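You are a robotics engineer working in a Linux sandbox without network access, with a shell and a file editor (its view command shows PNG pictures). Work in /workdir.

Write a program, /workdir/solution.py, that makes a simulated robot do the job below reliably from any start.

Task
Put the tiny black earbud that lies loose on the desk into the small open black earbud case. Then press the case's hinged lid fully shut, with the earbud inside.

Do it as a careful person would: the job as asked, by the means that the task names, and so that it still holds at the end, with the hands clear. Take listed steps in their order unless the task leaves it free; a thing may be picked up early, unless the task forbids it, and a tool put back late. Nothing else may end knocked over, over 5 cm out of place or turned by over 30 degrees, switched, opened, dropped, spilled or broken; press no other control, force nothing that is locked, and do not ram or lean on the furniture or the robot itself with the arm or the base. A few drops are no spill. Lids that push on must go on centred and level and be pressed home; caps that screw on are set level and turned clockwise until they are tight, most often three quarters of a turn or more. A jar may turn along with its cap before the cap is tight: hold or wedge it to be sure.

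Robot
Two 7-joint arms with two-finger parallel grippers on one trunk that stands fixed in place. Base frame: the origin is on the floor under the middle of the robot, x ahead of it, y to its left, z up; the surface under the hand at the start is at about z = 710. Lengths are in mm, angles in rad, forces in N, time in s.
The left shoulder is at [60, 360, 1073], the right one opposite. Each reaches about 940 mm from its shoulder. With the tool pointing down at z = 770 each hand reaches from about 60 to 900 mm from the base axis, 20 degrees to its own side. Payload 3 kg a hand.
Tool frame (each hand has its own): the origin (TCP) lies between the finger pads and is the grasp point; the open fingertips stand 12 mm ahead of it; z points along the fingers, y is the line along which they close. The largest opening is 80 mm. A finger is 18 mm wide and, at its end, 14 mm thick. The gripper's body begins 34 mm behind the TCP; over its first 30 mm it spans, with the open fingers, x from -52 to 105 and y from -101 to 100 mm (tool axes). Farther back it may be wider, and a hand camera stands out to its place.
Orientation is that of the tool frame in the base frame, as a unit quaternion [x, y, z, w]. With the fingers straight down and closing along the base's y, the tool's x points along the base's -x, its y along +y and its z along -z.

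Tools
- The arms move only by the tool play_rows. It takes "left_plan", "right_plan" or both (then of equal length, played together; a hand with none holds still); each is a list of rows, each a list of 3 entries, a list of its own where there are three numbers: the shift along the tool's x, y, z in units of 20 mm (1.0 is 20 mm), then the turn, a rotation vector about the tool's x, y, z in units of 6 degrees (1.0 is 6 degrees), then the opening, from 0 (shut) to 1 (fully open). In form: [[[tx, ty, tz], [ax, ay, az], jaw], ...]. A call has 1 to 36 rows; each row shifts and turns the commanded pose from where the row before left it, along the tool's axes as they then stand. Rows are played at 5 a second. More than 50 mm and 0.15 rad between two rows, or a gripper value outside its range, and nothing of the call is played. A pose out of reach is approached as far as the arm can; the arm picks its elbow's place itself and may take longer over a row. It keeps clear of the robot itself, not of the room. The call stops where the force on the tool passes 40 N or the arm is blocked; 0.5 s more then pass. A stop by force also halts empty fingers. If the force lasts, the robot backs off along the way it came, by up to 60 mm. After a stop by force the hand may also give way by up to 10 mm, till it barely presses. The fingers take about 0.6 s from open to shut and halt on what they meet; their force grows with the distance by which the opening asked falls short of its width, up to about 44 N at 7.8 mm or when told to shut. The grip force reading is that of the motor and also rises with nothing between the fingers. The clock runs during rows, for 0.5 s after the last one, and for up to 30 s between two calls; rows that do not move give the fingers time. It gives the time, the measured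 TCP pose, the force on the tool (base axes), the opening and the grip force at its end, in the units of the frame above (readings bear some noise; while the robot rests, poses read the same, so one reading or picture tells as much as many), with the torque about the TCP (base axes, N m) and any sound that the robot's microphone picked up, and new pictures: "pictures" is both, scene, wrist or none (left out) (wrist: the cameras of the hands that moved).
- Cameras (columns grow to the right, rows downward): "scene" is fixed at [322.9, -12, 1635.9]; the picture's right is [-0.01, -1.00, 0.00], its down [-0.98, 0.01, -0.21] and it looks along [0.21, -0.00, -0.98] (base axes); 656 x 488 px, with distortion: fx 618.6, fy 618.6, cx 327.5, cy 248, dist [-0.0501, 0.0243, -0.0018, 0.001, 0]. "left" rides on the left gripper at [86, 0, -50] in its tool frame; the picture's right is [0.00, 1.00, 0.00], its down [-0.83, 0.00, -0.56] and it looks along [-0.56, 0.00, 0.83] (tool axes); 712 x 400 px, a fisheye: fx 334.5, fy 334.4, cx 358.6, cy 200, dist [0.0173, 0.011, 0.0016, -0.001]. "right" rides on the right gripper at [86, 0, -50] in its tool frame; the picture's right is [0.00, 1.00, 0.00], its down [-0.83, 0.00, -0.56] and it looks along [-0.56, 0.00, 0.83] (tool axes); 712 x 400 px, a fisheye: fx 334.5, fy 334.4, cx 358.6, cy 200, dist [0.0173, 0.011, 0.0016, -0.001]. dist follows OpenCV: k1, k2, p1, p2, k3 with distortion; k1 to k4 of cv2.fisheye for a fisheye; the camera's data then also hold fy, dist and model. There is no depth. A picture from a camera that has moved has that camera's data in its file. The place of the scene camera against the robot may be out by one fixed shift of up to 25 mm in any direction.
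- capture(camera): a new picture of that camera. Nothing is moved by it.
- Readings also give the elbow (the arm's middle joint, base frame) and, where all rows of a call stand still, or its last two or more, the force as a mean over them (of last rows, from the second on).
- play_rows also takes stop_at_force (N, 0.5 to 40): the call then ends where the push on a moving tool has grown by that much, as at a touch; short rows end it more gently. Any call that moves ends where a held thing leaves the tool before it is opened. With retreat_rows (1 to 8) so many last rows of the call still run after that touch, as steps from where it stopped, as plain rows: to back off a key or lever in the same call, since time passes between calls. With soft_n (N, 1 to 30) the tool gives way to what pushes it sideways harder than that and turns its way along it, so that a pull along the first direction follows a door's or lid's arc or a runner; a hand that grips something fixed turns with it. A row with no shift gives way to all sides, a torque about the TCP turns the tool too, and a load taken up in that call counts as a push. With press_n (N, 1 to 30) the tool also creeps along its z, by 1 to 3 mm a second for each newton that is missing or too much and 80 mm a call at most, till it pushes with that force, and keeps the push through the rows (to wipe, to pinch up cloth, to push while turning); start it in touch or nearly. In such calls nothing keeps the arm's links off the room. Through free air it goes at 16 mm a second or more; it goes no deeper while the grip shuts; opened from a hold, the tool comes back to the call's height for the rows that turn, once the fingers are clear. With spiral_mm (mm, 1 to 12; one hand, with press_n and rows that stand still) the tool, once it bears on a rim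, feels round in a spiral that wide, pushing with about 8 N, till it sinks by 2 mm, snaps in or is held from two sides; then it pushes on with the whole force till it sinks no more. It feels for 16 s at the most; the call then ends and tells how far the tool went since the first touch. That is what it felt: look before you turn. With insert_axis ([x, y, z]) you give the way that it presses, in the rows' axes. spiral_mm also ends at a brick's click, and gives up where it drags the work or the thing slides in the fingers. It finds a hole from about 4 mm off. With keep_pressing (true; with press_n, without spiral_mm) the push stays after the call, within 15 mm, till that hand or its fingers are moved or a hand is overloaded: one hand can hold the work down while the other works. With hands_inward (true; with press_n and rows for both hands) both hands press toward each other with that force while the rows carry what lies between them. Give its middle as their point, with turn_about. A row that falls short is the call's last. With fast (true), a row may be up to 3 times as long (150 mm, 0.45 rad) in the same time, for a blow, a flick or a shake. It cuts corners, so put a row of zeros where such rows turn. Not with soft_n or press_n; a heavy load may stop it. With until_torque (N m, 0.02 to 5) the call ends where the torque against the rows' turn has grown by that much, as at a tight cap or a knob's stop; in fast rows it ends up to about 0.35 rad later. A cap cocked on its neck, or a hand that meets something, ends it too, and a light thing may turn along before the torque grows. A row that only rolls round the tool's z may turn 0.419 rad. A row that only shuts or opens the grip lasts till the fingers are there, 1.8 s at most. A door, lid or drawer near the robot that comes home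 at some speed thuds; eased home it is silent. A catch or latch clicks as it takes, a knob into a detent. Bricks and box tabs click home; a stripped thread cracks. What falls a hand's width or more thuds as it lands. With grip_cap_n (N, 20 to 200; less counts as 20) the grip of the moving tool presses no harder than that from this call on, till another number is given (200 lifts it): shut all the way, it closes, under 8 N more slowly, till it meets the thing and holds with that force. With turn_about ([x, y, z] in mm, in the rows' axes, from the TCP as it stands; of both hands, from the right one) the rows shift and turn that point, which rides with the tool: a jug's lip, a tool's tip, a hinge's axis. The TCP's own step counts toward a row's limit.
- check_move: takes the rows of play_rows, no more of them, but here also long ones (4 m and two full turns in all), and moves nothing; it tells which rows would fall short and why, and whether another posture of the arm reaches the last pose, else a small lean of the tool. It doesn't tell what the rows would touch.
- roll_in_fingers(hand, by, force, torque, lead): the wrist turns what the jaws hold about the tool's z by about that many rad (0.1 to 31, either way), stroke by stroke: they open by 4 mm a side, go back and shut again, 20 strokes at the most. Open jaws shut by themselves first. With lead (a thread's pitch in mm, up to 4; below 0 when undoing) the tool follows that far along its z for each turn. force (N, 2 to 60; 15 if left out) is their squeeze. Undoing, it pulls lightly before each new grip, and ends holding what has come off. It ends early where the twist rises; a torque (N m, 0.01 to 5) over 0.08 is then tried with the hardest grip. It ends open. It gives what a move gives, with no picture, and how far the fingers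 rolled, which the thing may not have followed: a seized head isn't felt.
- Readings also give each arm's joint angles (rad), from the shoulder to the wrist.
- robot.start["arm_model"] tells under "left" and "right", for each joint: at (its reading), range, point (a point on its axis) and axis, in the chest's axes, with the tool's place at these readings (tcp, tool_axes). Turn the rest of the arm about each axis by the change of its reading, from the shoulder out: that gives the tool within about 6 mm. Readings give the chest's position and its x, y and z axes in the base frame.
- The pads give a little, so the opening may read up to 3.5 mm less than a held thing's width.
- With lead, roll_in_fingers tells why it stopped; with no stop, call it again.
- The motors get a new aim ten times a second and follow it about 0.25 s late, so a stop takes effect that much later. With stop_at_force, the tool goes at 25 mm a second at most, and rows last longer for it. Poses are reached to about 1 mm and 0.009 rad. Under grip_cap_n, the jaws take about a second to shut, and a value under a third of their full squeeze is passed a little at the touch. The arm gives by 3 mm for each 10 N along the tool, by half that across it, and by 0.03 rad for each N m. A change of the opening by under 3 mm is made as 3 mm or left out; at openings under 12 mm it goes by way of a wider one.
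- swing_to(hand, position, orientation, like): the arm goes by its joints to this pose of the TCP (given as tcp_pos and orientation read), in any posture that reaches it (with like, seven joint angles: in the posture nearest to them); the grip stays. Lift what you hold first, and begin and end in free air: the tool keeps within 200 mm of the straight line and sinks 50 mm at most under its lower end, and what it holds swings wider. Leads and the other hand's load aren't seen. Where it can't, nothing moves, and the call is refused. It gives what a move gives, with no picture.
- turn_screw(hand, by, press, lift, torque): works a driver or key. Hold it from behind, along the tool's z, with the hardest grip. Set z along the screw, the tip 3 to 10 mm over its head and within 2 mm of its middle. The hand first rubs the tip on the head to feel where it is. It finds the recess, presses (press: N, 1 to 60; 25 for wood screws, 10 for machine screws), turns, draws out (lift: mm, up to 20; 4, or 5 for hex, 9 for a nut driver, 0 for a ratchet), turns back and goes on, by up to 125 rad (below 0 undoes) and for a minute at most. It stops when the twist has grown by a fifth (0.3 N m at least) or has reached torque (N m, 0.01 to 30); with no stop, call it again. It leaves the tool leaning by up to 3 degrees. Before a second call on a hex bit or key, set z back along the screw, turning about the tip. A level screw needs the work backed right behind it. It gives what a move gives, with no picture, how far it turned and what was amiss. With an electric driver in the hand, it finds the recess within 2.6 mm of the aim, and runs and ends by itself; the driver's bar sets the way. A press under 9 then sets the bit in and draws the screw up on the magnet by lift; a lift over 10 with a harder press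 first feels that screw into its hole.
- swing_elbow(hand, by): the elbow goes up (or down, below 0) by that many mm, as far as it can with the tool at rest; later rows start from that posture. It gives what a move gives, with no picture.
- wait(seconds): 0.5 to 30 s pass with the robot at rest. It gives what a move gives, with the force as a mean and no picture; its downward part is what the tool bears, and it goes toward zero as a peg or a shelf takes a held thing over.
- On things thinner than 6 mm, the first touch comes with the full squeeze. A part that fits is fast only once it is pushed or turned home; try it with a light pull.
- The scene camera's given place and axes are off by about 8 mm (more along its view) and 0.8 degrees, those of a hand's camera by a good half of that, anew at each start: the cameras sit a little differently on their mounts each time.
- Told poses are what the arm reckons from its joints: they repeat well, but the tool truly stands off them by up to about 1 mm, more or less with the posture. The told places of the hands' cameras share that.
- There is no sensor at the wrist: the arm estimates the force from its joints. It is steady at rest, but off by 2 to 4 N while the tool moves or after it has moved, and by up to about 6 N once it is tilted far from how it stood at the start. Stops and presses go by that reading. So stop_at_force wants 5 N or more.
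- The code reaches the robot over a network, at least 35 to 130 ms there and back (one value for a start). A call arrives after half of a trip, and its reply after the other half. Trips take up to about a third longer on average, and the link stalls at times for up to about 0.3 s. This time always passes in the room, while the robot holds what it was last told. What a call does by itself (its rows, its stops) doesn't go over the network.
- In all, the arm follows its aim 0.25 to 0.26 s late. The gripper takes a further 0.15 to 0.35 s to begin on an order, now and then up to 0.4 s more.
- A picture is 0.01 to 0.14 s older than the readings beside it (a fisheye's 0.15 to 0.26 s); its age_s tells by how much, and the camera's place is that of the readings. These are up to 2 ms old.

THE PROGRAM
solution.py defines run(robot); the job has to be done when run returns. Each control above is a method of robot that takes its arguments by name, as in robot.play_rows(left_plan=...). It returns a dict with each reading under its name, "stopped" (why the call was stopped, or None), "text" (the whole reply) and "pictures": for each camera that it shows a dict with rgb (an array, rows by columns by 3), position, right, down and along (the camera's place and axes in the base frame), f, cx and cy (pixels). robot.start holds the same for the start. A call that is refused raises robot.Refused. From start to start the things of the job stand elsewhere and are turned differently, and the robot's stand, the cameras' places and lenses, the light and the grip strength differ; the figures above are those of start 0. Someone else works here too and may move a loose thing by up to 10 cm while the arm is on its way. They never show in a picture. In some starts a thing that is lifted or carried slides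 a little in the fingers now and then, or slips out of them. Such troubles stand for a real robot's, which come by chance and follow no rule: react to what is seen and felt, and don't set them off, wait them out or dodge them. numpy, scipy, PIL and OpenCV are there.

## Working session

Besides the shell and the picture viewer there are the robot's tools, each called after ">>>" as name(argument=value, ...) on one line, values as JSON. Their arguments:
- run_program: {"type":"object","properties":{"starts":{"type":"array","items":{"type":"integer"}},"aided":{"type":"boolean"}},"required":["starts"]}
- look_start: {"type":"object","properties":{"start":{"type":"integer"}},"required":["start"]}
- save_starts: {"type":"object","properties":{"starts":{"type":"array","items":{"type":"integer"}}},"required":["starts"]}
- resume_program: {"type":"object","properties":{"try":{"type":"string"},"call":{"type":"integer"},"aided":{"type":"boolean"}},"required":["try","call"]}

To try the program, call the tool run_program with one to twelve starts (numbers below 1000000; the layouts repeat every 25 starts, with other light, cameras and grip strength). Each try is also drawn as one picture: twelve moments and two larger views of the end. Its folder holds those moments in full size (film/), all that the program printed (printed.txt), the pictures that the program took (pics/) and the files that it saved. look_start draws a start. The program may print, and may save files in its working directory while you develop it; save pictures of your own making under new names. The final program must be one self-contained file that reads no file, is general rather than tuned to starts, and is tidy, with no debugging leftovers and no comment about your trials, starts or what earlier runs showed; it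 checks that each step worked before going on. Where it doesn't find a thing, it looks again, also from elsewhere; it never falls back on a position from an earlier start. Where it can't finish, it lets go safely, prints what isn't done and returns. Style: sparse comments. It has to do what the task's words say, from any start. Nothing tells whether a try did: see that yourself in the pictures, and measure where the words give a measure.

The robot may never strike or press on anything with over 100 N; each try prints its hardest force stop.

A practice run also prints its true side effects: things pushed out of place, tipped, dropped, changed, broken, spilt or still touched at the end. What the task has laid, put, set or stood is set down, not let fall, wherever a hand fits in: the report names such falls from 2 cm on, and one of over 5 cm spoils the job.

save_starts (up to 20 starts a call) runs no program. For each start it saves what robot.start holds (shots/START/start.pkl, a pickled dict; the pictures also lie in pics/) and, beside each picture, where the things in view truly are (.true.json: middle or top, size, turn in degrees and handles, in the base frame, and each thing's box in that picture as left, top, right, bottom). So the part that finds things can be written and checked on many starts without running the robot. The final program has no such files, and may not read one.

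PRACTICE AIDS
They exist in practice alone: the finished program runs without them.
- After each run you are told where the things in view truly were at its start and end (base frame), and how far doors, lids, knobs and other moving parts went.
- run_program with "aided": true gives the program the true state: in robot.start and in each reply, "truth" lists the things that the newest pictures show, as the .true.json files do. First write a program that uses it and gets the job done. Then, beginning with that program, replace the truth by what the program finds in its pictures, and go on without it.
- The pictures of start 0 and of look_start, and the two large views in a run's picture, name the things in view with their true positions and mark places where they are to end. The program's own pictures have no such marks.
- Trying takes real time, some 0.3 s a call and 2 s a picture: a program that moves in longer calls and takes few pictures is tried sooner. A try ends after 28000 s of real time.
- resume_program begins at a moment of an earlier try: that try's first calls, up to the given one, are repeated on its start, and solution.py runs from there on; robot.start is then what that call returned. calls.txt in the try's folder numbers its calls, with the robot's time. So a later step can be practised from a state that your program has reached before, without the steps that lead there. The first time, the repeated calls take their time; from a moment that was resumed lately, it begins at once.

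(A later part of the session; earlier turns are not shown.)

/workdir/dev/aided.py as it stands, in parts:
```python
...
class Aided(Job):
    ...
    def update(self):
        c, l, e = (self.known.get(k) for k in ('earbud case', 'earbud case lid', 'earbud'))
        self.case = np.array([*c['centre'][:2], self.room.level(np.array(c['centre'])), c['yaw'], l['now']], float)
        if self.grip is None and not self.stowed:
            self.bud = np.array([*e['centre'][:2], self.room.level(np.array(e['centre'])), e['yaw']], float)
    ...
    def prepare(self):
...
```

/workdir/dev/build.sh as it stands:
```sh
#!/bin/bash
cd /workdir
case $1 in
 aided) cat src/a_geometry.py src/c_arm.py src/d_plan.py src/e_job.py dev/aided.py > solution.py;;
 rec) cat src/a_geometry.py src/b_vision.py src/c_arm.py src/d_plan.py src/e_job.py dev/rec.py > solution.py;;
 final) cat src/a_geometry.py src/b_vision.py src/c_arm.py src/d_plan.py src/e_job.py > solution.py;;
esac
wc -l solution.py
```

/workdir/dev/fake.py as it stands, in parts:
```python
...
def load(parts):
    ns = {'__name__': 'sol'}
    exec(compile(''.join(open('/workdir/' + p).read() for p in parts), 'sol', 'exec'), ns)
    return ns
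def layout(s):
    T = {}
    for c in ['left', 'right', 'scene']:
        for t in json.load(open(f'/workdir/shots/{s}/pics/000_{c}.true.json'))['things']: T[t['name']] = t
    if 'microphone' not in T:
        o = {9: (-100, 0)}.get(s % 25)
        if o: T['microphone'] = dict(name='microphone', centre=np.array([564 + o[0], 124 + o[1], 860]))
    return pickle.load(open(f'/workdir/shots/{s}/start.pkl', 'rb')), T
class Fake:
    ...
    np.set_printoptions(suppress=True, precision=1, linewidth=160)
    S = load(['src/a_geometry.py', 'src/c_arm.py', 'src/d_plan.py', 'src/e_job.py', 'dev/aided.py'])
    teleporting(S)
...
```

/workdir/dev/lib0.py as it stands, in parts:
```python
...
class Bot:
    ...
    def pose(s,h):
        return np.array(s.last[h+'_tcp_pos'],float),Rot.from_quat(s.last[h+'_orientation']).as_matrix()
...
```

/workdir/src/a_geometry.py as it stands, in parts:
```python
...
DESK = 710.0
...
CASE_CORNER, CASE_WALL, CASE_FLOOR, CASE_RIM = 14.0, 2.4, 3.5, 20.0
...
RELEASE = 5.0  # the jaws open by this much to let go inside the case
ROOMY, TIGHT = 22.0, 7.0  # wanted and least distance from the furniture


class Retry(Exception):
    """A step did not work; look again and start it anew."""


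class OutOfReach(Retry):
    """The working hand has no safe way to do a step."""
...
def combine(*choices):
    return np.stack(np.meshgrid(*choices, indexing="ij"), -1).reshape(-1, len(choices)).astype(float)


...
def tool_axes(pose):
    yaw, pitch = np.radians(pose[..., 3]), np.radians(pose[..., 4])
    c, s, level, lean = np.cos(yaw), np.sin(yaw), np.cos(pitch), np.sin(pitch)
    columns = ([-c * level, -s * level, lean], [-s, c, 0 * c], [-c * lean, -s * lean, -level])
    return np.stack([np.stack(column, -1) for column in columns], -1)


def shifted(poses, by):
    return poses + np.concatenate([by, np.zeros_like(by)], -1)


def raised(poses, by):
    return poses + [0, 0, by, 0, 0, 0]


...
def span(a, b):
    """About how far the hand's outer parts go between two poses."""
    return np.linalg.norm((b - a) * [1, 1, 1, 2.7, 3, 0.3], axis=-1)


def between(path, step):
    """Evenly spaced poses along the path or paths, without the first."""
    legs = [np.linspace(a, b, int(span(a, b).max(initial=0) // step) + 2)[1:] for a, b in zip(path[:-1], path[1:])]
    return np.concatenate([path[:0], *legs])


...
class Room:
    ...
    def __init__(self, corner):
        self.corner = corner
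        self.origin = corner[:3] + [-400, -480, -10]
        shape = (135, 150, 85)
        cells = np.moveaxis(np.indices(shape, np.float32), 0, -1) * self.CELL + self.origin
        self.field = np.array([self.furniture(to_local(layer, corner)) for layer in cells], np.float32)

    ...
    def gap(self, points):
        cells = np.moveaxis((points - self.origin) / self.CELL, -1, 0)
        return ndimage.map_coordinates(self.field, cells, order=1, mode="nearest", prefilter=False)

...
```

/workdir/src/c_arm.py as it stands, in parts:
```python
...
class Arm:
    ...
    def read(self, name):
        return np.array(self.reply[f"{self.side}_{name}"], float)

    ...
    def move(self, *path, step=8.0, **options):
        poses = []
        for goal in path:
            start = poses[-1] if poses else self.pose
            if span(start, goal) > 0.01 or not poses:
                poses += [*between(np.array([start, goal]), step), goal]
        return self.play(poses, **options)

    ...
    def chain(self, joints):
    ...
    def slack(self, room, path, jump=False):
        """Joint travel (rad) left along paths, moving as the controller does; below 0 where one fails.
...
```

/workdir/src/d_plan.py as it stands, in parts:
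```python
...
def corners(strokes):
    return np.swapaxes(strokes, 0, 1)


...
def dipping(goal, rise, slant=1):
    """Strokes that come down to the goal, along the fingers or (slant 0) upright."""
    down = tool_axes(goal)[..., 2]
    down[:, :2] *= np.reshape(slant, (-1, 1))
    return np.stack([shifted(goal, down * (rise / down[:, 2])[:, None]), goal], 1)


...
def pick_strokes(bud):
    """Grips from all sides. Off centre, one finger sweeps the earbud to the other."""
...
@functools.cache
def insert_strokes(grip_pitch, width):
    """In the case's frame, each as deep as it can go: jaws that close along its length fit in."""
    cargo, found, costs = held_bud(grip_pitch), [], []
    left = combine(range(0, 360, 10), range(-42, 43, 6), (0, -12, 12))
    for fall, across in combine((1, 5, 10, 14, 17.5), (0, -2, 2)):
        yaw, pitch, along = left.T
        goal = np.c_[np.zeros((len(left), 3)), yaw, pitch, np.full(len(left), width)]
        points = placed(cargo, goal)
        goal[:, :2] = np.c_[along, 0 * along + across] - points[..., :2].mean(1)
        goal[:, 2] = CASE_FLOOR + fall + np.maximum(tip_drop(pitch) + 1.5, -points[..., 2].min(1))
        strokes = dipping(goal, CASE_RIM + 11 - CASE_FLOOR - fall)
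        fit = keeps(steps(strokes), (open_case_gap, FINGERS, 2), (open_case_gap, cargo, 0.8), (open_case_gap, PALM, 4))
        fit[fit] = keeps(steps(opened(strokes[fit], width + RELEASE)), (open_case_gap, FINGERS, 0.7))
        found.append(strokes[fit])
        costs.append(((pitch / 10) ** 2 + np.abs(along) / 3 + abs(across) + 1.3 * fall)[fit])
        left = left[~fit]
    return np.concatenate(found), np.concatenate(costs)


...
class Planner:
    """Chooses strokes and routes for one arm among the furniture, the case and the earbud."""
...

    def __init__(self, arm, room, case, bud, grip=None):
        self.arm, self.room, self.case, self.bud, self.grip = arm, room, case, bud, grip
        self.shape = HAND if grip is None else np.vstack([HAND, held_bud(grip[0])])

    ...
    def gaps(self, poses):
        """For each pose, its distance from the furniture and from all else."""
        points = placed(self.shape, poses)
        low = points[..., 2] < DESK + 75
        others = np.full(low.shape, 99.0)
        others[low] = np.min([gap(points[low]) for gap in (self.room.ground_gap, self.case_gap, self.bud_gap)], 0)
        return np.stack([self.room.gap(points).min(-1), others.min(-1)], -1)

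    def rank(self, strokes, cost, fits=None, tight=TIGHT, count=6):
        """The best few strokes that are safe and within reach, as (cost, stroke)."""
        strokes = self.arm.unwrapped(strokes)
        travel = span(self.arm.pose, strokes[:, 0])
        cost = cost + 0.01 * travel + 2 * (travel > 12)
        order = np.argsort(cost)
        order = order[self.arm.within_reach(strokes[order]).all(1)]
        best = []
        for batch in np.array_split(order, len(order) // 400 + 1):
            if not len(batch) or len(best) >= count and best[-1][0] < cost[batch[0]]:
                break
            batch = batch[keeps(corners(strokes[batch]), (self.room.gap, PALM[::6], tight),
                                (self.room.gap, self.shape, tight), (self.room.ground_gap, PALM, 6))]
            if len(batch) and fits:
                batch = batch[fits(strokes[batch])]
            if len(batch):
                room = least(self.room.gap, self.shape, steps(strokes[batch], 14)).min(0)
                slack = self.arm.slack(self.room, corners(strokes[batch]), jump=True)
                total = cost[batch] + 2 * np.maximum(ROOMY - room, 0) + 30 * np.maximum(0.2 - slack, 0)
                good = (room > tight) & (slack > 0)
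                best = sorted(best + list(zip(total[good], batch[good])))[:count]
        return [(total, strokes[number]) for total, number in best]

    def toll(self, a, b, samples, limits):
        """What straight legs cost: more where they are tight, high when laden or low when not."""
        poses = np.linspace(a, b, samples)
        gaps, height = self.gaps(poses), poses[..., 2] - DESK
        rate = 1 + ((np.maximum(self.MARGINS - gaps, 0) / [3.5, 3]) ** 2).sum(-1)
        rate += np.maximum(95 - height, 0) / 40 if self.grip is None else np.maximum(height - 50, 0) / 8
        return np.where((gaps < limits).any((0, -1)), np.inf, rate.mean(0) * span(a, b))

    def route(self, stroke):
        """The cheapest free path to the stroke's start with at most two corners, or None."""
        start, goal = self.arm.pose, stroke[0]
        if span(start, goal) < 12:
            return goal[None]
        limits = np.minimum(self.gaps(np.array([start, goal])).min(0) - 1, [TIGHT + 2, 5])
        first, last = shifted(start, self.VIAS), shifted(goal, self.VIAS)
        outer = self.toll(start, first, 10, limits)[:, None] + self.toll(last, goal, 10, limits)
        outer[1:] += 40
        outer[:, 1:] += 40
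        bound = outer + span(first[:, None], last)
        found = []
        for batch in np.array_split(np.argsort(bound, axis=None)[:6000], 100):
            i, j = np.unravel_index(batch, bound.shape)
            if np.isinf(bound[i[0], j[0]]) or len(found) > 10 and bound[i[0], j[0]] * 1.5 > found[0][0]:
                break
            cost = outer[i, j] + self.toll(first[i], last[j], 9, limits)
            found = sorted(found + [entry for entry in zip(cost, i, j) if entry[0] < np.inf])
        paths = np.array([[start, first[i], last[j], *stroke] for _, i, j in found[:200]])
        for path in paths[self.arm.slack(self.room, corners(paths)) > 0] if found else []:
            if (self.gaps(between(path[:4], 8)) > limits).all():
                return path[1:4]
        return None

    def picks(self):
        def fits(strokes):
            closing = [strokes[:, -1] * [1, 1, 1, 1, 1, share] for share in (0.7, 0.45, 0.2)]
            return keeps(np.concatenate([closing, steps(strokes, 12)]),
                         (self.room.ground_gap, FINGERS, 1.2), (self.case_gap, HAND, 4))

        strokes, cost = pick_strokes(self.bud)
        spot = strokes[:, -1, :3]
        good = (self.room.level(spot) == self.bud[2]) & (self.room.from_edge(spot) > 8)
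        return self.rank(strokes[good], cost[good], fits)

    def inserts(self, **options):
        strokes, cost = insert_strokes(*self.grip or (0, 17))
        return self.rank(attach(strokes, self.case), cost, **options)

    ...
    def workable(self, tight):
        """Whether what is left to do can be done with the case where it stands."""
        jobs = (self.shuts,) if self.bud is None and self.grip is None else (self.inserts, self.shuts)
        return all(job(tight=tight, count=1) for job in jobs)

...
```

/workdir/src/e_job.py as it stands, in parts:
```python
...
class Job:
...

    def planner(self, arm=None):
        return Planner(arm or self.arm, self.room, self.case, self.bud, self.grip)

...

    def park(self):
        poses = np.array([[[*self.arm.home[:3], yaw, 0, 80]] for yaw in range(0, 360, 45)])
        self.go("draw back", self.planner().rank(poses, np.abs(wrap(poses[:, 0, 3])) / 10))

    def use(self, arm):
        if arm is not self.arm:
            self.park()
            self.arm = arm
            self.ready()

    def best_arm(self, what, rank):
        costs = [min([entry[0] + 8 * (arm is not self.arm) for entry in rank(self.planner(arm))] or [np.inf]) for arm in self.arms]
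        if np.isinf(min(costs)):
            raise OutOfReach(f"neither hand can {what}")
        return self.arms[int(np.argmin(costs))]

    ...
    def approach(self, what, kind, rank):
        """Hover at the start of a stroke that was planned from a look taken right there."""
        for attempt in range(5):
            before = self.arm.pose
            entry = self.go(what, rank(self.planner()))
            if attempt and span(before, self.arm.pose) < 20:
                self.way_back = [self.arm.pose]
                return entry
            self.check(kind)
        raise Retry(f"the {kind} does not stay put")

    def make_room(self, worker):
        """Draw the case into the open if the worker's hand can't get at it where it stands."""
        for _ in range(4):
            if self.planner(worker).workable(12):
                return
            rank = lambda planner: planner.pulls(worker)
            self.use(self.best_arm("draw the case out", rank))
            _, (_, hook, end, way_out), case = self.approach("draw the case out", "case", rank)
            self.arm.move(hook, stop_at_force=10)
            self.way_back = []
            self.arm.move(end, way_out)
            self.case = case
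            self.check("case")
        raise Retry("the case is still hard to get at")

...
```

```bash
cd /workdir; dev/build.sh aided
```

```text
929 solution.py
```

>>> run_program(starts=[0,18], aided=true)

```text
start 0: the program ran to its end; ended at 104 s after 48 calls; force stops 0; side effects: none; picture: runs/015_start0/film.png
truly, at the start (base frame, mm): earbud middle [641.0, -9.0, 716.0], turned -13.0 degrees; earbud case middle [559.0, -15.0, 720.0], turned 133.0 degrees; earbud case lid middle [539.0, -34.0, 747.0], turned to 100.0 degrees (shut 0.0, open 100.0); microphone forearm middle [656.0, 240.0, 884.0], turned to -0.0 degrees (shut -40.0, open 60.0); microphone arm middle [585.0, 246.0, 813.0], turned to 0.0 degrees (shut -50.0, open 15.0); microphone mute button middle [571.0, 140.0, 893.0], slid to -0.0 (shut 0.0, open 2.0); microphone middle [564.0, 124.0, 860.0], turned to -0.0 degrees (shut -10.0, open 45.0); headset middle [650.0, 385.0, 801.0], turned -90.0 degrees; left ctrl key middle [556.0, -296.0, 729.0], slid to -0.0 (shut 0.0, open 3.0); sys key middle [556.0, -320.0, 729.0], slid to -0.0 (shut 0.0, open 3.0); left shift key middle [575.0, -305.0, 730.0], slid to -0.0 (shut 0.0, open 3.0); left alt key middle [556.0, -343.0, 729.0], slid to -0.0 (shut 0.0, open 3.0); z key middle [575.0, -336.0, 730.0], slid to -0.0 (shut 0.0, open 3.0); caps key middle [594.0, -301.0, 731.0], slid to -0.0 (shut 0.0, open 3.0); a key middle [594.0, -327.0, 731.0], slid to -0.0 (shut 0.0, open 3.0); x key middle [575.0, -355.0, 730.0], slid to -0.0 (shut 0.0, open 3.0)
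truly, at the end (base frame, mm): earbud case middle [554.0, -19.0, 720.0], turned 137.0 degrees; earbud case lid middle [554.0, -19.0, 736.0], turned to -0.0 degrees (shut 0.0, open 100.0); aluminium wrist rest middle [493.0, -440.0, 722.0], turned -90.0 degrees; microphone arm middle [585.0, 246.0, 813.0], turned to 0.0 degrees (shut -50.0, open 15.0); microphone forearm middle [656.0, 240.0, 884.0], turned to -0.0 degrees (shut -40.0, open 60.0); space key middle [556.0, -415.0, 729.0], slid to -0.0 (shut 0.0, open 3.0); right alt key middle [556.0, -484.0, 729.0], slid to -0.0 (shut 0.0, open 3.0); fn key middle [556.0, -503.0, 729.0], slid to -0.0 (shut 0.0, open 3.0); m key middle [575.0, -450.0, 730.0], slid to -0.0 (shut 0.0, open 3.0); n key middle [575.0, -431.0, 730.0], slid to -0.0 (shut 0.0, open 3.0); right ctrl key middle [556.0, -522.0, 729.0], slid to -0.0 (shut 0.0, open 3.0); microphone mute button middle [571.0, 140.0, 893.0], slid to -0.0 (shut 0.0, open 2.0); comma key middle [575.0, -469.0, 730.0], slid to -0.0 (shut 0.0, open 3.0); b key middle [575.0, -412.0, 730.0], slid to -0.0 (shut 0.0, open 3.0); dot key middle [575.0, -488.0, 730.0], slid to -0.0 (shut 0.0, open 3.0); v key middle [575.0, -393.0, 730.0], slid to -0.0 (shut 0.0, open 3.0)
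truly, parts that move: earbud case lid turns from 0 (shut) to 100 (open) degrees: 100 at the start, -0 to 100 on the way, -0 at the end; microphone forearm turns from -40 (shut) to 60 (open) degrees: -0 at the start, -0 to -0 on the way, -0 at the end; microphone arm turns from -50 (shut) to 15 (open) degrees: 0 at the start, 0 to 0 on the way, 0 at the end; microphone mute button slides from 0 (shut) to 2 (open) mm: -0 at the start, -0 to -0 on the way, -0 at the end; microphone turns from -10 (shut) to 45 (open) degrees: -0 at the start, -0 to -0 on the way, -0 at the end; left ctrl key slides from 0 (shut) to 3 (open) mm: -0 at the start, -0 to -0 on the way, -0 at the end; sys key slides from 0 (shut) to 3 (open) mm: -0 at the start, -0 to -0 on the way, -0 at the end; left shift key slides from 0 (shut) to 3 (open) mm: -0 at the start, -0 to -0 on the way, -0 at the end
  bud [641.  -9. 754. -12.   0.  46.] case [559.0, -15.0, 720.0] 133.0 0 100.0 bud [641.0, -9.0, 716.0] -13.0 0
  case [557. -17. 755.  53.  -6.  14.] case [559.0, -15.0, 720.0] 133.0 0 100.0 bud [558.0, -17.0, 746.0] 53.0 6
  case [557. -17. 755.  53.  -6.  19.] case [559.0, -15.0, 720.0] 133.0 0 100.0 bud [558.0, -16.0, 720.0] 53.0 0
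  case [546. -23. 796. 113. -24.   0.] case [559.0, -15.0, 720.0] 133.0 0 100.0 bud [558.0, -16.0, 720.0] 53.0 0
feel 0.0 0.5 -1.5
feel 0.8 -0.0 0.5
feel 1.6 -0.3 1.4
feel 2.4 -0.8 2.8
 [ 0.5 -1.2  0.6] [-0.1 -0.6  0.4]
  case [569.  -2. 788. 113. -24.   0.] case [553.0, -20.0, 720.0] 137.0 0 50.2 bud [552.0, -21.0, 720.0] 57.0 0
  case [536. -39. 787. 127.   0.   0.] case [553.0, -20.0, 720.0] 137.0 0 50.2 bud [552.0, -21.0, 720.0] 57.0 0
heard: click [ 1.1 -1.4  6.2] [0.4 0.6 0.4]
  case [549. -24. 779. 127.   0.   0.] case [554.0, -19.0, 720.0] 137.0 0 -0.0 bud [553.0, -20.0, 720.0] 57.0 0
cpu 12.4

start 18: the program ran to its end; ended at 186 s after 70 calls; force stops 0; side effects: none; picture: runs/015_start18/film.png
truly, at the start (base frame, mm): earbud middle [646.0, 55.0, 716.0], turned -61.0 degrees; earbud case middle [485.0, 155.0, 720.0], turned 155.0 degrees; earbud case lid middle [474.0, 130.0, 747.0], turned to 100.0 degrees (shut 0.0, open 100.0); microphone mute button middle [571.0, 190.0, 893.0], slid to -0.0 (shut 0.0, open 2.0); microphone arm middle [585.0, 296.0, 813.0], turned to 0.0 degrees (shut -50.0, open 15.0); microphone middle [564.0, 174.0, 860.0], turned to -0.0 degrees (shut -10.0, open 45.0); microphone forearm middle [656.0, 290.0, 884.0], turned to -0.0 degrees (shut -40.0, open 60.0); headset middle [650.0, 435.0, 801.0], turned -90.0 degrees; brown phone middle [807.0, -109.0, 828.0], turned 1.0 degrees; tick key middle [632.0, -244.0, 733.0], slid to -0.0 (shut 0.0, open 3.0); tab key middle [613.0, -248.0, 732.0], slid to -0.0 (shut 0.0, open 3.0); esc key middle [651.0, -244.0, 734.0], slid to -0.0 (shut 0.0, open 3.0); caps key middle [594.0, -251.0, 731.0], slid to -0.0 (shut 0.0, open 3.0); left ctrl key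 middle [556.0, -246.0, 729.0], slid to -0.0 (shut 0.0, open 3.0); left shift key middle [575.0, -255.0, 730.0], slid to -0.0 (shut 0.0, open 3.0); one key middle [632.0, -263.0, 733.0], slid to -0.0 (shut 0.0, open 3.0)
truly, at the end (base frame, mm): earbud middle [494.0, 121.0, 720.0], turned -18.0 degrees; earbud case middle [492.0, 121.0, 720.0], turned 165.0 degrees; earbud case lid middle [492.0, 121.0, 736.0], turned to -0.0 degrees (shut 0.0, open 100.0); microphone arm middle [585.0, 296.0, 813.0], turned to 0.0 degrees (shut -50.0, open 15.0); microphone mute button middle [571.0, 190.0, 893.0], slid to -0.0 (shut 0.0, open 2.0); microphone forearm middle [656.0, 290.0, 884.0], turned to -0.0 degrees (shut -40.0, open 60.0); aluminium wrist rest middle [493.0, -390.0, 722.0], turned -90.0 degrees; microphone middle [564.0, 174.0, 860.0], turned to -0.0 degrees (shut -10.0, open 45.0); right alt key middle [556.0, -434.0, 729.0], slid to -0.0 (shut 0.0, open 3.0); fn key middle [556.0, -453.0, 729.0], slid to -0.0 (shut 0.0, open 3.0); right ctrl key middle [556.0, -472.0, 729.0], slid to -0.0 (shut 0.0, open 3.0); left key middle [556.0, -491.0, 729.0], slid to -0.0 (shut 0.0, open 3.0); down key middle [556.0, -510.0, 729.0], slid to -0.0 (shut 0.0, open 3.0); dot key middle [575.0, -438.0, 730.0], slid to -0.0 (shut 0.0, open 3.0); space key middle [556.0, -365.0, 729.0], slid to -0.0 (shut 0.0, open 3.0); slash key middle [575.0, -457.0, 730.0], slid to -0.0 (shut 0.0, open 3.0)
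truly, parts that move: earbud case lid turns from 0 (shut) to 100 (open) degrees: 100 at the start, -0 to 100 on the way, -0 at the end; microphone mute button slides from 0 (shut) to 2 (open) mm: -0 at the start, -0 to -0 on the way, -0 at the end; microphone arm turns from -50 (shut) to 15 (open) degrees: 0 at the start, 0 to 0 on the way, 0 at the end; microphone turns from -10 (shut) to 45 (open) degrees: -0 at the start, -0 to -0 on the way, -0 at the end; microphone forearm turns from -40 (shut) to 60 (open) degrees: -0 at the start, -0 to -0 on the way, -0 at the end; tick key slides from 0 (shut) to 3 (open) mm: -0 at the start, -0 to -0 on the way, -0 at the end; tab key slides from 0 (shut) to 3 (open) mm: -0 at the start, -0 to -0 on the way, -0 at the end; esc key slides from 0 (shut) to 3 (open) mm: -0 at the start, -0 to -0 on the way, -0 at the end
  case [457. 117. 752. -15. -42.  80.] case [485.0, 155.0, 720.0] 155.0 0 100.0 bud [646.0, 55.0, 716.0] -61.0 0
  case [468.  12. 752. -15. -42.  80.] case [489.0, 63.0, 720.0] 174.0 0 100.0 bud [646.0, 55.0, 716.0] -61.0 0
  bud [646.  55. 754.   6.   0.  46.] case [489.0, 63.0, 720.0] 174.0 0 100.0 bud [646.0, 55.0, 716.0] -61.0 0
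  case [488.  58. 756.  84. -12.  21.] case [489.0, 63.0, 720.0] 174.0 0 100.0 bud [491.0, 58.0, 747.0] -6.0 11
  case [488.  58. 756.  84. -12.  22.] case [489.0, 63.0, 720.0] 175.0 0 100.0 bud [492.0, 63.0, 720.0] -8.0 0
  case [445.  64. 793.  65.   0.  80.] case [489.0, 63.0, 720.0] 175.0 0 100.0 bud [492.0, 63.0, 720.0] -8.0 0
feel 0.0 0.4 -0.2
feel 0.8 -0.5 0.2
feel 1.6 -0.8 1.9
feel 2.4 -0.9 2.6
 [ 0.7 -1.6 -0.3] [ 1.6 -1.   0.5]
  case [448.  96. 785.  65.   0.  80.] case [489.0, 59.0, 720.0] 174.0 0 50.4 bud [492.0, 59.0, 720.0] -9.0 0
  case [492.  37. 788.  14. -12.   0.] case [489.0, 59.0, 720.0] 174.0 0 50.4 bud [492.0, 59.0, 720.0] -9.0 0
heard: click [-0.1 -1.7  2.4] [ 2.3 -0.1 -0.3]
  case [495.  57. 780.  14. -12.   0.] case [490.0, 59.0, 720.0] 174.0 0 -0.0 bud [492.0, 59.0, 720.0] -9.0 0
  case [458.  62. 764.  -6. -24.  56.] case [490.0, 59.0, 720.0] 174.0 0 -0.0 bud [492.0, 59.0, 720.0] -9.0 0
  case [462. 129. 764. -15. -24.  56.] case [492.0, 121.0, 720.0] 165.0 0 -0.0 bud [494.0, 121.0, 720.0] -18.0 0
cpu 56.4
```

```bash
cd /workdir/dev; export OMP_NUM_THREADS=1 OPENBLAS_NUM_THREADS=1; cat > t7.py <<'E'
from fake import *
np.set_printoptions(suppress=True, precision=1, linewidth=200)
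src=''.join(open('/workdir/'+p).read() for p in ['src/a_geometry.py', 'src/c_arm.py', 'src/d_plan.py', 'src/e_job.py', 'dev/aided.py'])
src=src.replace('(1, 5, 10, 14, 17.5)','(1, 5, 10, 14, 17.5, 21, 25, 30, 35)').replace('CASE_RIM + 11 - CASE_FLOOR - fall','max(CASE_RIM + 11 - CASE_FLOOR - fall, 6)')
S={'__name__':'s'}; exec(src,S); S['print']=lambda *a:None; globals().update({k:v for k,v in S.items() if k[0]!='_' and k not in('run','print')})
st,T=layout(5); r=Fake(S,st,T); job=Aided(r); job.prepare()
for arm in job.arms:
    P=job.planner(arm); pk=P.picks(); print(arm.side,[(round(c),s[1]) for c,s in pk[:2]])
    for gp in (-40,-30,0):
        job.grip=(gp,17); P=job.planner(arm)
        print(' ',gp,[(round(c),s[1]) for c,s in P.inserts()[:2]]); job.grip=None
st,T=layout(23); r=Fake(S,st,T); job=Aided(r); job.prepare()
P=job.planner(); print(job.arm.pose, job.case, job.bud)
for c,s in P.picks(): print(round(c),s,P.gaps(s))
s=P.picks()[0][1]
last=shifted(s[0],P.VIAS); lim=np.minimum(P.gaps(s[:1]).min(0)-1,[9,5]); t=P.toll(last,s[0],10,lim)
print(lim); print(P.VIAS[np.isfinite(t)])
E
python t7.py
```

```text
right []
  -40 [(47, array([849.8,  -3.5, 751.8,  26. , -30. ,  17. ])), (49, array([844.6,   7.5, 751.8,  26. , -30. ,  17. ]))]
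  -30 [(50, array([847.9,  -4.4, 754.8,  26. , -30. ,  17. ])), (51, array([844.6,   7.1, 750.8,  26. , -30. ,  17. ]))]
  0 [(59, array([840.3,   5. , 759.8,  26. , -30. ,  17. ])), (60, array([843.4,  -5.8, 754.8,  16. , -30. ,  17. ]))]
left [(62, array([808.5,  43.6, 726.3, -30. , -30. ,  80. ])), (62, array([806.1,  45.2, 726.3, -36. , -30. ,  80. ]))]
  -40 [(73, array([842.3,   6.4, 760.1,  16. , -42. ,  17. ])), (95, array([843.5,   6.6, 760.3,   6. , -36. ,  17. ]))]
  -30 [(72, array([840.2,   5.8, 760.9,  16. , -42. ,  17. ])), (88, array([ 834.4,    4.2,  764.8, -164. ,   30. ,   17. ]))]
  0 [(74, array([839.2,   5.5, 759.9,  16. , -36. ,  17. ])), (76, array([ 839.2,    5.5,  759.9, -164. ,   36. ,   17. ]))]
[572.5 -55.7 925.6  90.    0.   10. ] [503.  17. 710. -82. 100.] [ 582.  105.  710. -162.]
51 [[606.5  99.8 751.3 168.  -30.   46. ]
 [582.  105.  726.3 168.  -30.   46. ]] [[13.5 26.5]
 [ 7.4  1.5]]
54 [[605.2  86.5 751.3 174.  -30.   64. ]
 [580.3  89.1 726.3 174.  -30.   64. ]] [[14.3 24.6]
 [ 8.3  1.5]]
54 [[603.1  84.2 751.3 168.  -30.   64. ]
 [578.7  89.3 726.3 168.  -30.   64. ]] [[11.3 24.6]
 [ 7.2  1.5]]
56 [[611.3 109.4 751.3 156.  -30.   64. ]
 [588.5 119.6 726.3 156.  -30.   64. ]] [[13.4 24.6]
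 [ 8.2  1.5]]
57 [[604.6  80.5 751.3 174.  -30.   80. ]
 [579.7  83.1 726.3 174.  -30.   80. ]] [[13.6 25.5]
 [ 8.3  1.5]]
58 [[610.7 112.5 751.3 162.  -30.   64. ]
 [586.9 120.2 726.3 162.  -30.   64. ]] [[14.7 24.6]
 [ 8.2  1.5]]
[9. 5.]
[[  0.    0.    0. ]
 [ 31.8  31.8   0. ]
 [ 31.8  31.8  15. ]
 [ 45.    0.   50. ]
 [ 90.    0.  130. ]]
```

```bash
cd /workdir; export OMP_NUM_THREADS=1 OPENBLAS_NUM_THREADS=1; python - <<'E'
def sub(path, a, b):
    s=open(path).read(); assert s.count(a)==1, (path,a,s.count(a)); open(path,'w').write(s.replace(a,b))
A,D,J='src/a_geometry.py','src/d_plan.py','src/e_job.py'
s=open(D).read()
i,j=s.index('    def route(self, stroke):'),s.index('    def picks(self')
s=s[:i]+'''    def exits(self, pose, limits, wide):
        """Ways out from a pose, as pairs of poses, and what they cost."""
        twists = (0, -35, 35) if wide else (0,)
        near = np.concatenate([shifted(pose, self.VIAS) + [0, 0, 0, twist, 0, 0] for twist in twists])
        cost = self.toll(pose, near, 10, limits) + 40 * (near != pose).any(1)
        near, cost = near[cost < np.inf], cost[cost < np.inf]
        ways = np.stack([near, near], 1)
        if wide:
            high = raised(near, 140)
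            ways = np.concatenate([ways, np.stack([near, high], 1)])
            cost = np.r_[cost, cost + 40 + self.toll(near, high, 10, limits)]
        return ways, cost

    def route(self, stroke, wide):
        """The cheapest free path to the stroke's start with a few corners, as (cost, path), or None."""
        start, goal = self.arm.pose, stroke[0]
        if span(start, goal) < 12:
            return 0, goal[None]
        limits = np.minimum(self.gaps(np.array([start, goal])).min(0) - 1, [TIGHT + 2, 5])
        (first, leaving), (last, arriving) = self.exits(start, limits, wide), self.exits(goal, limits, wide)
        outer = leaving[:, None] + arriving
        bound = outer + span(first[:, None, 1], last[:, 1])
        found = []
        for batch in np.array_split(np.argsort(bound, axis=None)[:9000], 100):
            i, j = np.unravel_index(batch, bound.shape)
            if not len(batch) or len(found) > 10 and bound[i[0], j[0]] * 1.5 > found[0][0]:
                break
            cost = outer[i, j] + self.toll(first[i, 1], last[j, 1], 9, limits)
            found = sorted(found + [entry for entry in zip(cost, i, j) if entry[0] < np.inf])[:200]
        paths = np.array([[start, *first[i], *last[j, ::-1], *stroke] for _, i, j in found])
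        for number in np.flatnonzero(self.arm.slack(self.room, corners(paths)) > 0) if found else []:
            if (self.gaps(between(paths[number, :6], 8)) > limits).all():
                return found[number][0], paths[number, 1:6]
        return None

'''+s[j:]
open(D,'w').write(s)
sub(D,"def insert_strokes(grip_pitch, width):","def insert_strokes(grip_pitch, width, falls):")
sub(D,"combine((1, 5, 10, 14, 17.5), (0, -2, 2))","combine(falls, (0, -2, 2))")
sub(D,"dipping(goal, CASE_RIM + 11 - CASE_FLOOR - fall)","dipping(goal, max(CASE_RIM + 11 - CASE_FLOOR - fall, 6))")
sub(D,'''    def inserts(self, **options):
        strokes, cost = insert_strokes(*self.grip or (0, 17))''','''    def inserts(self, **options):
        falls = (1, 5, 10, 14, 17.5) + (21, 25, 30, 35) * self.daring
        strokes, cost = insert_strokes(*self.grip or (0, 17), falls)''')
sub(D,'''bud, grip=None):
        self.arm, self.room, self.case, self.bud, self.grip = arm, room, case, bud, grip
''','''bud, grip=None, daring=False):
        self.arm, self.room, self.case, self.bud, self.grip = arm, room, case, bud, grip
        self.daring = daring
''')
sub(D,'''tight=TIGHT, count=6):
        """The best few strokes that are safe and within reach, as (cost, stroke)."""
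''','''tight=None, count=6):
        """The best few strokes that are safe and within reach, as (cost, stroke)."""
        tight = tight or (GRAZING if self.daring else TIGHT)
''')
sub(A,"ROOMY, TIGHT = 22.0, 7.0  # wanted and least distance from the furniture","ROOMY, TIGHT, GRAZING = 22.0, 7.0, 3.0  # distances from the furniture: wanted, usual least, last resort")
s=open(J).read()
i,j=s.index('    def planner(self'),s.index('    def park(self')
s=s[:i]+'''    def planner(self, arm=None, daring=False):
        return Planner(arm or self.arm, self.room, self.case, self.bud, self.grip, daring)

    def options(self, rank, arm=None):
        return rank(self.planner(arm)) or [(cost + 100, *rest) for cost, *rest in rank(self.planner(arm, daring=True))]

    def go(self, what, ranked):
        """Travel to the start of the best stroke that has a route."""
        planner = self.planner()
        for wide in (False, True):
            for entry in ranked:
                route = planner.route(entry[1], wide)
                if route and self.grip and not wide and route[1][:, 2].max() > DESK + 90:
                    route = min(route, planner.route(entry[1], True) or route, key=lambda found: found[0])
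                if route:
                    self.way_back = []
                    self.arm.move(*route[1], step=22)
                    return entry
        raise OutOfReach(f"no safe way to {what}")

'''+s[j:]
s=s.replace("for entry in rank(self.planner(arm))]","for entry in self.options(rank, arm)]").replace("self.go(what, rank(self.planner()))","self.go(what, self.options(rank))")
s=s.replace('''            self.use(self.best_arm("draw the case out", rank))
''','''            try:
                self.use(self.best_arm("draw the case out", rank))
            except OutOfReach:
                if self.planner(worker, daring=True).workable(GRAZING):
                    return
                raise
''')
open(J,'w').write(s)
E
(python dev/fake.py -q 5 7 14 & python dev/fake.py -q 23 21 15; wait)
```

```text
5 ok room 8.2 joint 0.31 rows 405 arms rlr fall 31 carry z 817 case moved [0. 0.] 0 t 27
23 no safe way to grip the earbud room 94.4 joint 0.36 rows 59 arms r fall -4 carry z 0 case moved [0. 0.] 0 t 36
7 ok room 3.6 joint 0.34 rows 317 arms r fall 2 carry z 758 case moved [0. 0.] 0 t 21
14 ok room 8.2 joint 0.12 rows 345 arms r fall 18 carry z 894 case moved [-1.2 21.5] -16 t 29
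21 ok room 8.0 joint 0.13 rows 437 arms r fall 11 carry z 885 case moved [26.  0.] 19 t 72
15 ok room 21.1 joint 0.15 rows 262 arms r fall 16 carry z 808 case moved [0. 0.] 0 t 18
```

```bash
cd /workdir/dev; export OMP_NUM_THREADS=1 OPENBLAS_NUM_THREADS=1; cat > t8.py <<'E'
from fake import *
np.set_printoptions(suppress=True, precision=1, linewidth=200)
S = load(['src/a_geometry.py', 'src/c_arm.py', 'src/d_plan.py', 'src/e_job.py', 'dev/aided.py']); S['print']=lambda *a:None; globals().update({k:v for k,v in S.items() if k[0]!='_' and k not in('run','print')})
def trace(arm,room,path):
    q=arm.read('joint angles')[None]
    for n,poses in enumerate(between(path[:,None],25)):
        for _ in range(3):
            tcp,ax,P,A=arm.chain(q); J=np.concatenate([np.cross(A,tcp-P)/1000,A],-1)[:,0].T
            e=np.r_[(poses[0,:3]-tcp[0])/1000,Rotation.from_matrix(tool_axes(poses[0])@ax[0].T).as_rotvec()]; q=q+np.clip(J.T@np.linalg.solve(J@J.T+1e-5*np.eye(6),e),-.3,.3)
        print(poses[0],q[0],room.gap(np.array([P[4,0],P[4,0]+78*A[5,0]])))
st,T=layout(23); r=Fake(S,st,T); job=Aided(r); job.prepare()
P=job.planner(); s=P.picks()[0][1]
lim=np.array([9,5.]); w,c=P.exits(s[0],lim,True)
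for a,b in zip(w,c): print(a[:,:4].ravel(),round(b))
i=np.argmax(w[:,1,2]); trace(job.arm,job.room,np.array([job.arm.pose,w[i,1],w[i,0],*s]))
E
python t8.py
```

```text
[606.5  99.8 751.3 168.  606.5  99.8 751.3 168. ] 0
[638.3 131.6 751.3 168.  638.3 131.6 751.3 168. ] 228
[638.3 131.6 766.3 168.  638.3 131.6 766.3 168. ] 287
[651.5  99.8 801.3 168.  651.5  99.8 801.3 168. ] 445
[696.5  99.8 881.3 168.  696.5  99.8 881.3 168. ] 895
[651.5 177.7 751.3 133.  651.5 177.7 751.3 133. ] 992
[727.7 169.8 881.3 133.  727.7 169.8 881.3 133. ] 1129
[727.7 169.8 991.3 133.  727.7 169.8 991.3 133. ] 1965
[746.5  99.8 991.3 203.  746.5  99.8 991.3 203. ] 1335Traceback (most recent call last):
  File "/workdir/dev/t8.py", line 14, in <module>
    for a,b in zip(w,c): print(a[:,:4].ravel(),round(b))
                                               ~~~~~^^^
OverflowError: cannot convert float infinity to integer
```

```bash
cd /workdir/dev; export OMP_NUM_THREADS=1 OPENBLAS_NUM_THREADS=1; sed -i 's/round(b))/b.round())/' t8.py; python t8.py | tail -n +10
```

```text
[606.5  99.8 751.3 168.  606.5  99.8 891.3 168. ] inf
[638.3 131.6 751.3 168.  638.3 131.6 891.3 168. ] inf
[638.3 131.6 766.3 168.  638.3 131.6 906.3 168. ] inf
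[651.5  99.8 801.3 168.  651.5  99.8 941.3 168. ] 1218.0
[ 696.5   99.8  881.3  168.   696.5   99.8 1021.3  168. ] 1785.0
[651.5 177.7 751.3 133.  651.5 177.7 891.3 133. ] inf
[ 727.7  169.8  881.3  133.   727.7  169.8 1021.3  133. ] 1309.0
[ 727.7  169.8  991.3  133.   727.7  169.8 1131.3  133. ] 2145.0
[ 746.5   99.8  991.3  203.   746.5   99.8 1131.3  203. ] 1515.0
[582.8 -40.7 939.3  92.9  -2.   12.4] [ 0.2  0.4  0.4  2.  -0.1  0.8 -1. ] [317.5 300.4]
[593.2 -25.6 953.   95.7  -4.   14.8] [ 0.2  0.4  0.4  1.9 -0.1  0.8 -1.1] [322.9 308.4]
[603.5 -10.6 966.7  98.6  -6.   17.2] [ 0.2  0.4  0.4  1.8 -0.1  0.9 -1.1] [329.2 317.7]
[613.9   4.4 980.4 101.5  -8.   19.6] [ 0.2  0.4  0.4  1.8 -0.1  0.9 -1.2] [336.3 328.3]
[624.2  19.5 994.2 104.3 -10.   22. ] [ 0.2  0.5  0.5  1.7 -0.1  1.  -1.2] [329.2 339.7]
[ 634.6   34.5 1007.9  107.2  -12.    24.4] [ 0.2  0.5  0.5  1.6 -0.   1.  -1.3] [315.  351.4]
[ 644.9   49.5 1021.6  110.1  -14.    26.8] [ 0.2  0.6  0.5  1.5 -0.   1.1 -1.3] [300.1 343.6]
[ 655.3   64.6 1035.3  112.9  -16.    29.2] [ 0.2  0.6  0.5  1.3 -0.   1.2 -1.4] [284.4 328. ]
[ 665.6   79.6 1049.   115.8  -18.    31.6] [ 0.2  0.7  0.5  1.2 -0.   1.2 -1.4] [267.9 311.8]
[ 676.    94.6 1062.7  118.7  -20.    34. ] [ 0.3  0.8  0.5  1.  -0.   1.4 -1.4] [250.8 294.9]
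[ 686.3  109.7 1076.4  121.5  -22.    36.4] [ 0.4  1.   0.5  0.6 -0.1  1.6 -1.5] [233.9 278.3]
[ 696.7  124.7 1090.1  124.4  -24.    38.8] [ 0.3  0.8  0.6  0.6 -0.   1.5 -1.5] [237.2 281.3]
[ 707.   139.7 1103.8  127.3  -26.    41.2] [ 0.6  1.1  0.4  0.3 -0.3  1.8 -1.5] [256.9 302.7]
[ 717.4  154.8 1117.6  130.1  -28.    43.6] [ 0.3  0.8  0.7  0.6  0.   1.5 -1.4] [273.2 324. ]
[ 727.7  169.8 1131.3  133.   -30.    46. ] [ 0.6  1.1  0.4  0.3 -0.3  1.8 -1.4] [265.4 312.9]
[ 727.7  169.8 1107.9  133.   -30.    46. ] [ 0.3  0.8  0.7  0.6  0.   1.5 -1.4] [272.1 322.5]
[ 727.7  169.8 1084.6  133.   -30.    46. ] [ 0.6  1.1  0.4  0.3 -0.3  1.8 -1.5] [265.4 312.9]
[ 727.7  169.8 1061.3  133.   -30.    46. ] [ 0.3  0.8  0.7  0.6  0.   1.5 -1.4] [272.1 322.5]
[ 727.7  169.8 1037.9  133.   -30.    46. ] [ 0.6  1.1  0.4  0.3 -0.3  1.8 -1.6] [268.9 317. ]
[ 727.7  169.8 1014.6  133.   -30.    46. ] [ 0.3  0.8  0.7  0.6  0.   1.5 -1.5] [278.6 331.3]
[727.7 169.8 991.3 133.  -30.   46. ] [ 0.6  1.1  0.6  0.3 -0.2  1.8 -1.6] [272.2 320.8]
[717.6 164.  971.3 135.9 -30.   46. ] [ 0.7  1.4  0.3  0.2 -0.3  1.9 -1.8] [232.  275.6]
[707.5 158.1 951.3 138.8 -30.   46. ] [ 0.4  1.1  0.6  0.5 -0.   1.6 -1.7] [184.9 192.4]
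[697.4 152.3 931.3 141.8 -30.   46. ] [ 0.7  1.4  0.4  0.2 -0.2  1.9 -1.8] [221.9 262.9]
[687.3 146.5 911.3 144.7 -30.   46. ] [ 0.4  1.1  0.5  0.5  0.   1.6 -1.9] [185.5 204.5]
[677.2 140.6 891.3 147.6 -30.   46. ] [ 0.7  1.5  0.4  0.2 -0.1  1.9 -1.9] [212.7 251.8]
[667.1 134.8 871.3 150.5 -30.   46. ] [ 0.5  1.4  0.4  0.4 -0.   1.7 -2. ] [ 90.3 123.5]
[657.  129.  851.3 153.4 -30.   46. ] [ 0.5  1.5  0.5  0.4 -0.   1.7 -2.1] [188.8 219.6]
[646.9 123.1 831.3 156.3 -30.   46. ] [ 0.2  1.1  0.5  0.7  0.   1.3 -2.1] [161.8 190.8]
[636.8 117.3 811.3 159.2 -30.   46. ] [ 0.4  1.4  0.5  0.5 -0.   1.6 -2.2] [145.  166.6]
[626.7 111.5 791.3 162.2 -30.   46. ] [ 0.4  1.4  0.5  0.6 -0.1  1.5 -2.2] [130.5 151.9]
[616.6 105.6 771.3 165.1 -30.   46. ] [ 0.4  1.3  0.5  0.7 -0.1  1.5 -2.3] [119.  132.3]
[606.5  99.8 751.3 168.  -30.   46. ] [ 0.4  1.3  0.5  0.8 -0.1  1.4 -2.3] [109.6 112.6]
[594.2 102.4 738.8 168.  -30.   46. ] [ 0.4  1.3  0.5  0.9 -0.1  1.3 -2.3] [109.1  97.6]
[582.  105.  726.3 168.  -30.   46. ] [ 0.4  1.3  0.5  1.  -0.1  1.3 -2.3] [97.2 83.1]
```

```bash
cd /workdir; export OMP_NUM_THREADS=1 OPENBLAS_NUM_THREADS=1; cp src/d_plan.py dev/d_plan_via.bak; python - <<'E'
def sub(path, a, b):
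    s=open(path).read(); assert s.count(a)==1, (path,a,s.count(a)); open(path,'w').write(s.replace(a,b))
A,D,J='src/a_geometry.py','src/d_plan.py','src/e_job.py'
s=open(D).read()
i,j=s.index('    def toll(self'),s.index('    def picks(self')
s=s[:i]+'''    def toll(self, a, b, limits, samples=9):
        """What straight legs cost: more where they are tight, high when laden or low when not."""
        a, b = np.broadcast_arrays(a, b)
        rate = np.zeros(len(a))
        for share in sorted(np.linspace(0, 1, samples), key=lambda share: abs(share - 0.6)):
            free = rate < np.inf
            poses = (a + share * (b - a))[free]
            gaps, height = self.gaps(poses), poses[:, 2] - DESK
            extra = np.maximum(95 - height, 0) / 40 if self.grip is None else np.maximum(height - 50, 0) / 5
            extra += ((np.maximum(self.MARGINS - gaps, 0) / [3.5, 3]) ** 2).sum(-1)
            rate[free] += np.where((gaps < limits).any(-1), np.inf, 1 + extra)
        return rate / samples * (span(a, b) + 1e-6)

    def exits(self, pose, limits, depth):
        """Ways out from a pose, grown at random leg by leg, and what they cost."""
        ways, cost = pose[None, None], np.zeros(1)
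        for _ in range(depth):
            stems = RANDOM.integers(len(ways), size=700)
            stride = RANDOM.choice([15, 30, 60, 110], (len(stems), 1)) * [1, 1, 1, 0.3, 0.15, 0]
            stride[::2, 2] *= 0.15
            ends = ways[stems, -1] + RANDOM.normal(size=stride.shape) * stride
            total = cost[stems] + 40 + self.toll(ways[stems, -1], ends, limits, 7)
            good = np.flatnonzero(total < np.inf)
            good = good[self.arm.slack(self.room, ends[None, good], jump=True) > 0.02]
            ways = np.concatenate([np.concatenate([ways, ways[:, -1:]], 1),
                                   np.concatenate([ways[stems], ends[:, None]], 1)[good]])
            cost = np.r_[cost, total[good]]
        return ways, cost

    def route(self, stroke, depth):
        """A cheap free path to the stroke's start, as (cost, path), or None."""
        start, goal = self.arm.pose, stroke[0]
        if span(start, goal) < 12:
            return 0, goal[None]
        limits = np.minimum(self.gaps(np.array([start, goal])).min(0) - 1, [TIGHT + 2, 5])
        (first, leaving), (last, arriving) = self.exits(start, limits, depth), self.exits(goal, limits, depth)
        outer = leaving[:, None] + arriving
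        bound = outer + 2 * span(first[:, None, -1], last[:, -1])
        tried = np.zeros(bound.shape, bool)
        tried[0] = tried[:, 0] = True
        for axis in (0, 1):
            np.put_along_axis(tried, np.argsort(bound, axis).take(range(min(3, bound.shape[axis])), axis), True, axis)
        i, j = np.nonzero(tried)
        cost = outer[i, j] + np.concatenate([self.toll(first[i[k:k + 300], -1], last[j[k:k + 300], -1], limits)
                                             for k in range(0, len(i), 300)])
        best = [k for k in np.argsort(cost)[:150] if cost[k] < np.inf]
        paths = np.array([[*first[i[k]], *last[j[k], ::-1], *stroke[1:]] for k in best])
        for number in np.flatnonzero(self.arm.slack(self.room, corners(paths)) > 0) if best else []:
            path = paths[number, :2 * depth + 2]
            if (self.gaps(between(path, 6)) > limits).all():
                return cost[best[number]], path[1:]
        return None

'''+s[j:]
i,j=s.index('    VIAS = '),s.index('    def __init__(self, arm, room')
s=s[:i]+'\n'+s[j:]
open(D,'w').write(s)
sub(A,"\n\nclass Retry","\nRANDOM = np.random.default_rng(0)\n\n\nclass Retry")
s=open(J).read()
i,j=s.index('        planner = self.planner()\n        for wide'),s.index('        raise OutOfReach(f"no safe way to {what}")')
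s=s[:i]+'''        planner = self.planner()
        for entry in ranked:
            routes = []
            for depth, fair in ((0, 1.7), (1, 4), (5, 0)):
                routes += filter(None, [planner.route(entry[1], depth)])
                if routes and min(route[0] for route in routes) < fair * (span(self.arm.pose, entry[1][0]) + 60):
                    break
            if routes:
                print(what, depth, [round(r[0]) for r in routes], round(span(self.arm.pose, entry[1][0])))
                self.way_back = []
                self.arm.move(*min(routes, key=lambda route: route[0])[1], step=22)
                return entry
'''+s[j:]
open(J,'w').write(s)
E
(python dev/fake.py 23 14 > /tmp/a & python dev/fake.py 21 15 > /tmp/b; wait); cat /tmp/a /tmp/b | grep -v '^  \|^ \['
```

```text
look 0 [486] 486
look 0 [282] 282
23 no safe way to grip the earbud room 94.4 joint 0.36 rows 55 arms r fall -4 carry z 0 case moved [0. 0.] 0 t 45
look 0 [431] 431
look 0 [282] 282
draw the case out 1 [499] 335
draw the case out 1 [239, 210] 57
draw the case out 0 [0] 0
grip the earbud 5 [1186, 913] 230
grip the earbud 0 [0] 0
put the earbud in 1 [692] 211
put the earbud in 0 [0] 0
shut the lid 1 [249] 115
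shut the lid 0 [0] 0
shut the lid 1 [108] 58
shut the lid 0 [0] 0
put the case back 0 [199] 96
put the case back 0 [0] 0
draw back 1 [1050] 525
14 ok room 9.3 joint 0.11 rows 366 arms r fall 2 carry z 760 case moved [  8.  -24.7] 0 t 44
look 0 [469] 469
look 0 [282] 282
draw the case out 1 [2110] 493
draw the case out 0 [0] 0
grip the earbud 5 [3503, 1149] 455
grip the earbud 0 [0] 0
put the earbud in 5 [19122] 579
put the earbud in 0 [0] 0
shut the lid 5 [1258] 334
shut the lid 0 [0] 0
shut the lid 0 [65] 35
shut the lid 0 [0] 0
draw back 1 [884] 791
look 0 [435] 435
look 0 [705] 705
21 no safe way to put the case back room 9.5 joint 0.19 rows 458 arms rl fall 10 carry z 967 case moved [31.3  8.1] 32 t 98
look 0 [369] 369
look 0 [282] 282
grip the earbud 0 [354] 279
grip the earbud 0 [0] 0
put the earbud in 5 [2287, 1217] 250
put the earbud in 0 [0] 0
shut the lid 1 [198] 70
shut the lid 0 [0] 0
shut the lid 0 [364] 168
shut the lid 0 [0] 0
draw back 1 [545] 465
15 ok room 17.6 joint 0.08 rows 273 arms r fall 16 carry z 759 case moved [0. 0.] 0 t 24
```

```bash
cd /workdir/dev; export OMP_NUM_THREADS=1 OPENBLAS_NUM_THREADS=1; cat > t9.py <<'E'
exec(open('t8.py').read().split('st,T=')[0])
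st,T=layout(23); r=Fake(S,st,T); job=Aided(r); job.prepare()
for arm in job.arms:
  P=job.planner(arm); print(arm.side,[(round(c),s[1]) for c,s in P.rank(*pick_strokes(job.bud),count=400)[::40]])
P=job.planner(); s=P.picks()[0][1]
lim=np.array([9,5.])
for d in (1,3,5,9):
    t=time.time(); w,c=P.exits(s[0],lim,d); e=w[:,-1]; print(d,len(w),e.min(0),e.max(0),time.time()-t)
for k in np.argsort(e[:,1])[:5]: print(e[k],c[k].round(),P.gaps(e[k:k+1]))
for k in np.argsort(-e[:,2])[:5]: print(e[k],c[k].round(),P.gaps(e[k:k+1]))
E
python t9.py
```

```text
right [(51, array([582. , 105. , 726.3, 168. , -30. ,  46. ]))]
left [(61, array([ 591.4,  117.9,  726.3, -216. ,  -30. ,   64. ]))]
1 24 [595.5  71.4 737.9 147.  -31.8  46. ] [629.1 126.7 759.3 176.6 -23.8  46. ] 0.19965815544128418
3 121 [586.5  45.6 730.4 138.1 -34.4  46. ] [653.9 136.1 835.2 191.6 -14.4  46. ] 0.6596131324768066
5 208 [568.7  -0.2 729.  136.4 -33.9  46. ] [700.9 150.  880.5 190.7   4.2  46. ] 1.0166640281677246
9 343 [572.9 -23.  729.3 137.7 -35.5  46. ] [694.1 149.1 790.8 190.8   1.4  46. ] 1.7797861099243164
[572.9 -23.  753.8 156.9 -28.1  46. ] 1600.0 [[25.8 29.1]]
[592.8 -16.4 753.6 155.6 -25.5  46. ] 1487.0 [[15.6 29. ]]
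[582.5 -10.1 753.9 153.5 -24.1  46. ] 1570.0 [[27. 25.]]
[587.6  -5.5 764.3 161.3 -26.   46. ] 1474.0 [[22.4 30. ]]
[576.3   1.4 734.2 156.8 -23.6  46. ] 1347.0 [[31.4  9.7]]
[624.3  69.4 790.8 180.9 -20.1  46. ] 1059.0 [[11.5 57.3]]
[633.1  88.8 789.8 174.3 -21.7  46. ] 721.0 [[14.5 64.4]]
[631.4  85.5 789.7 180.9 -22.8  46. ] 872.0 [[14.5 65.3]]
[653.6 101.3 789.6 168.2  -6.7  46. ] 1494.0 [[16.3 66.7]]
[631.3  68.9 789.2 180.4 -21.7  46. ] 1120.0 [[10.3 62. ]]
```

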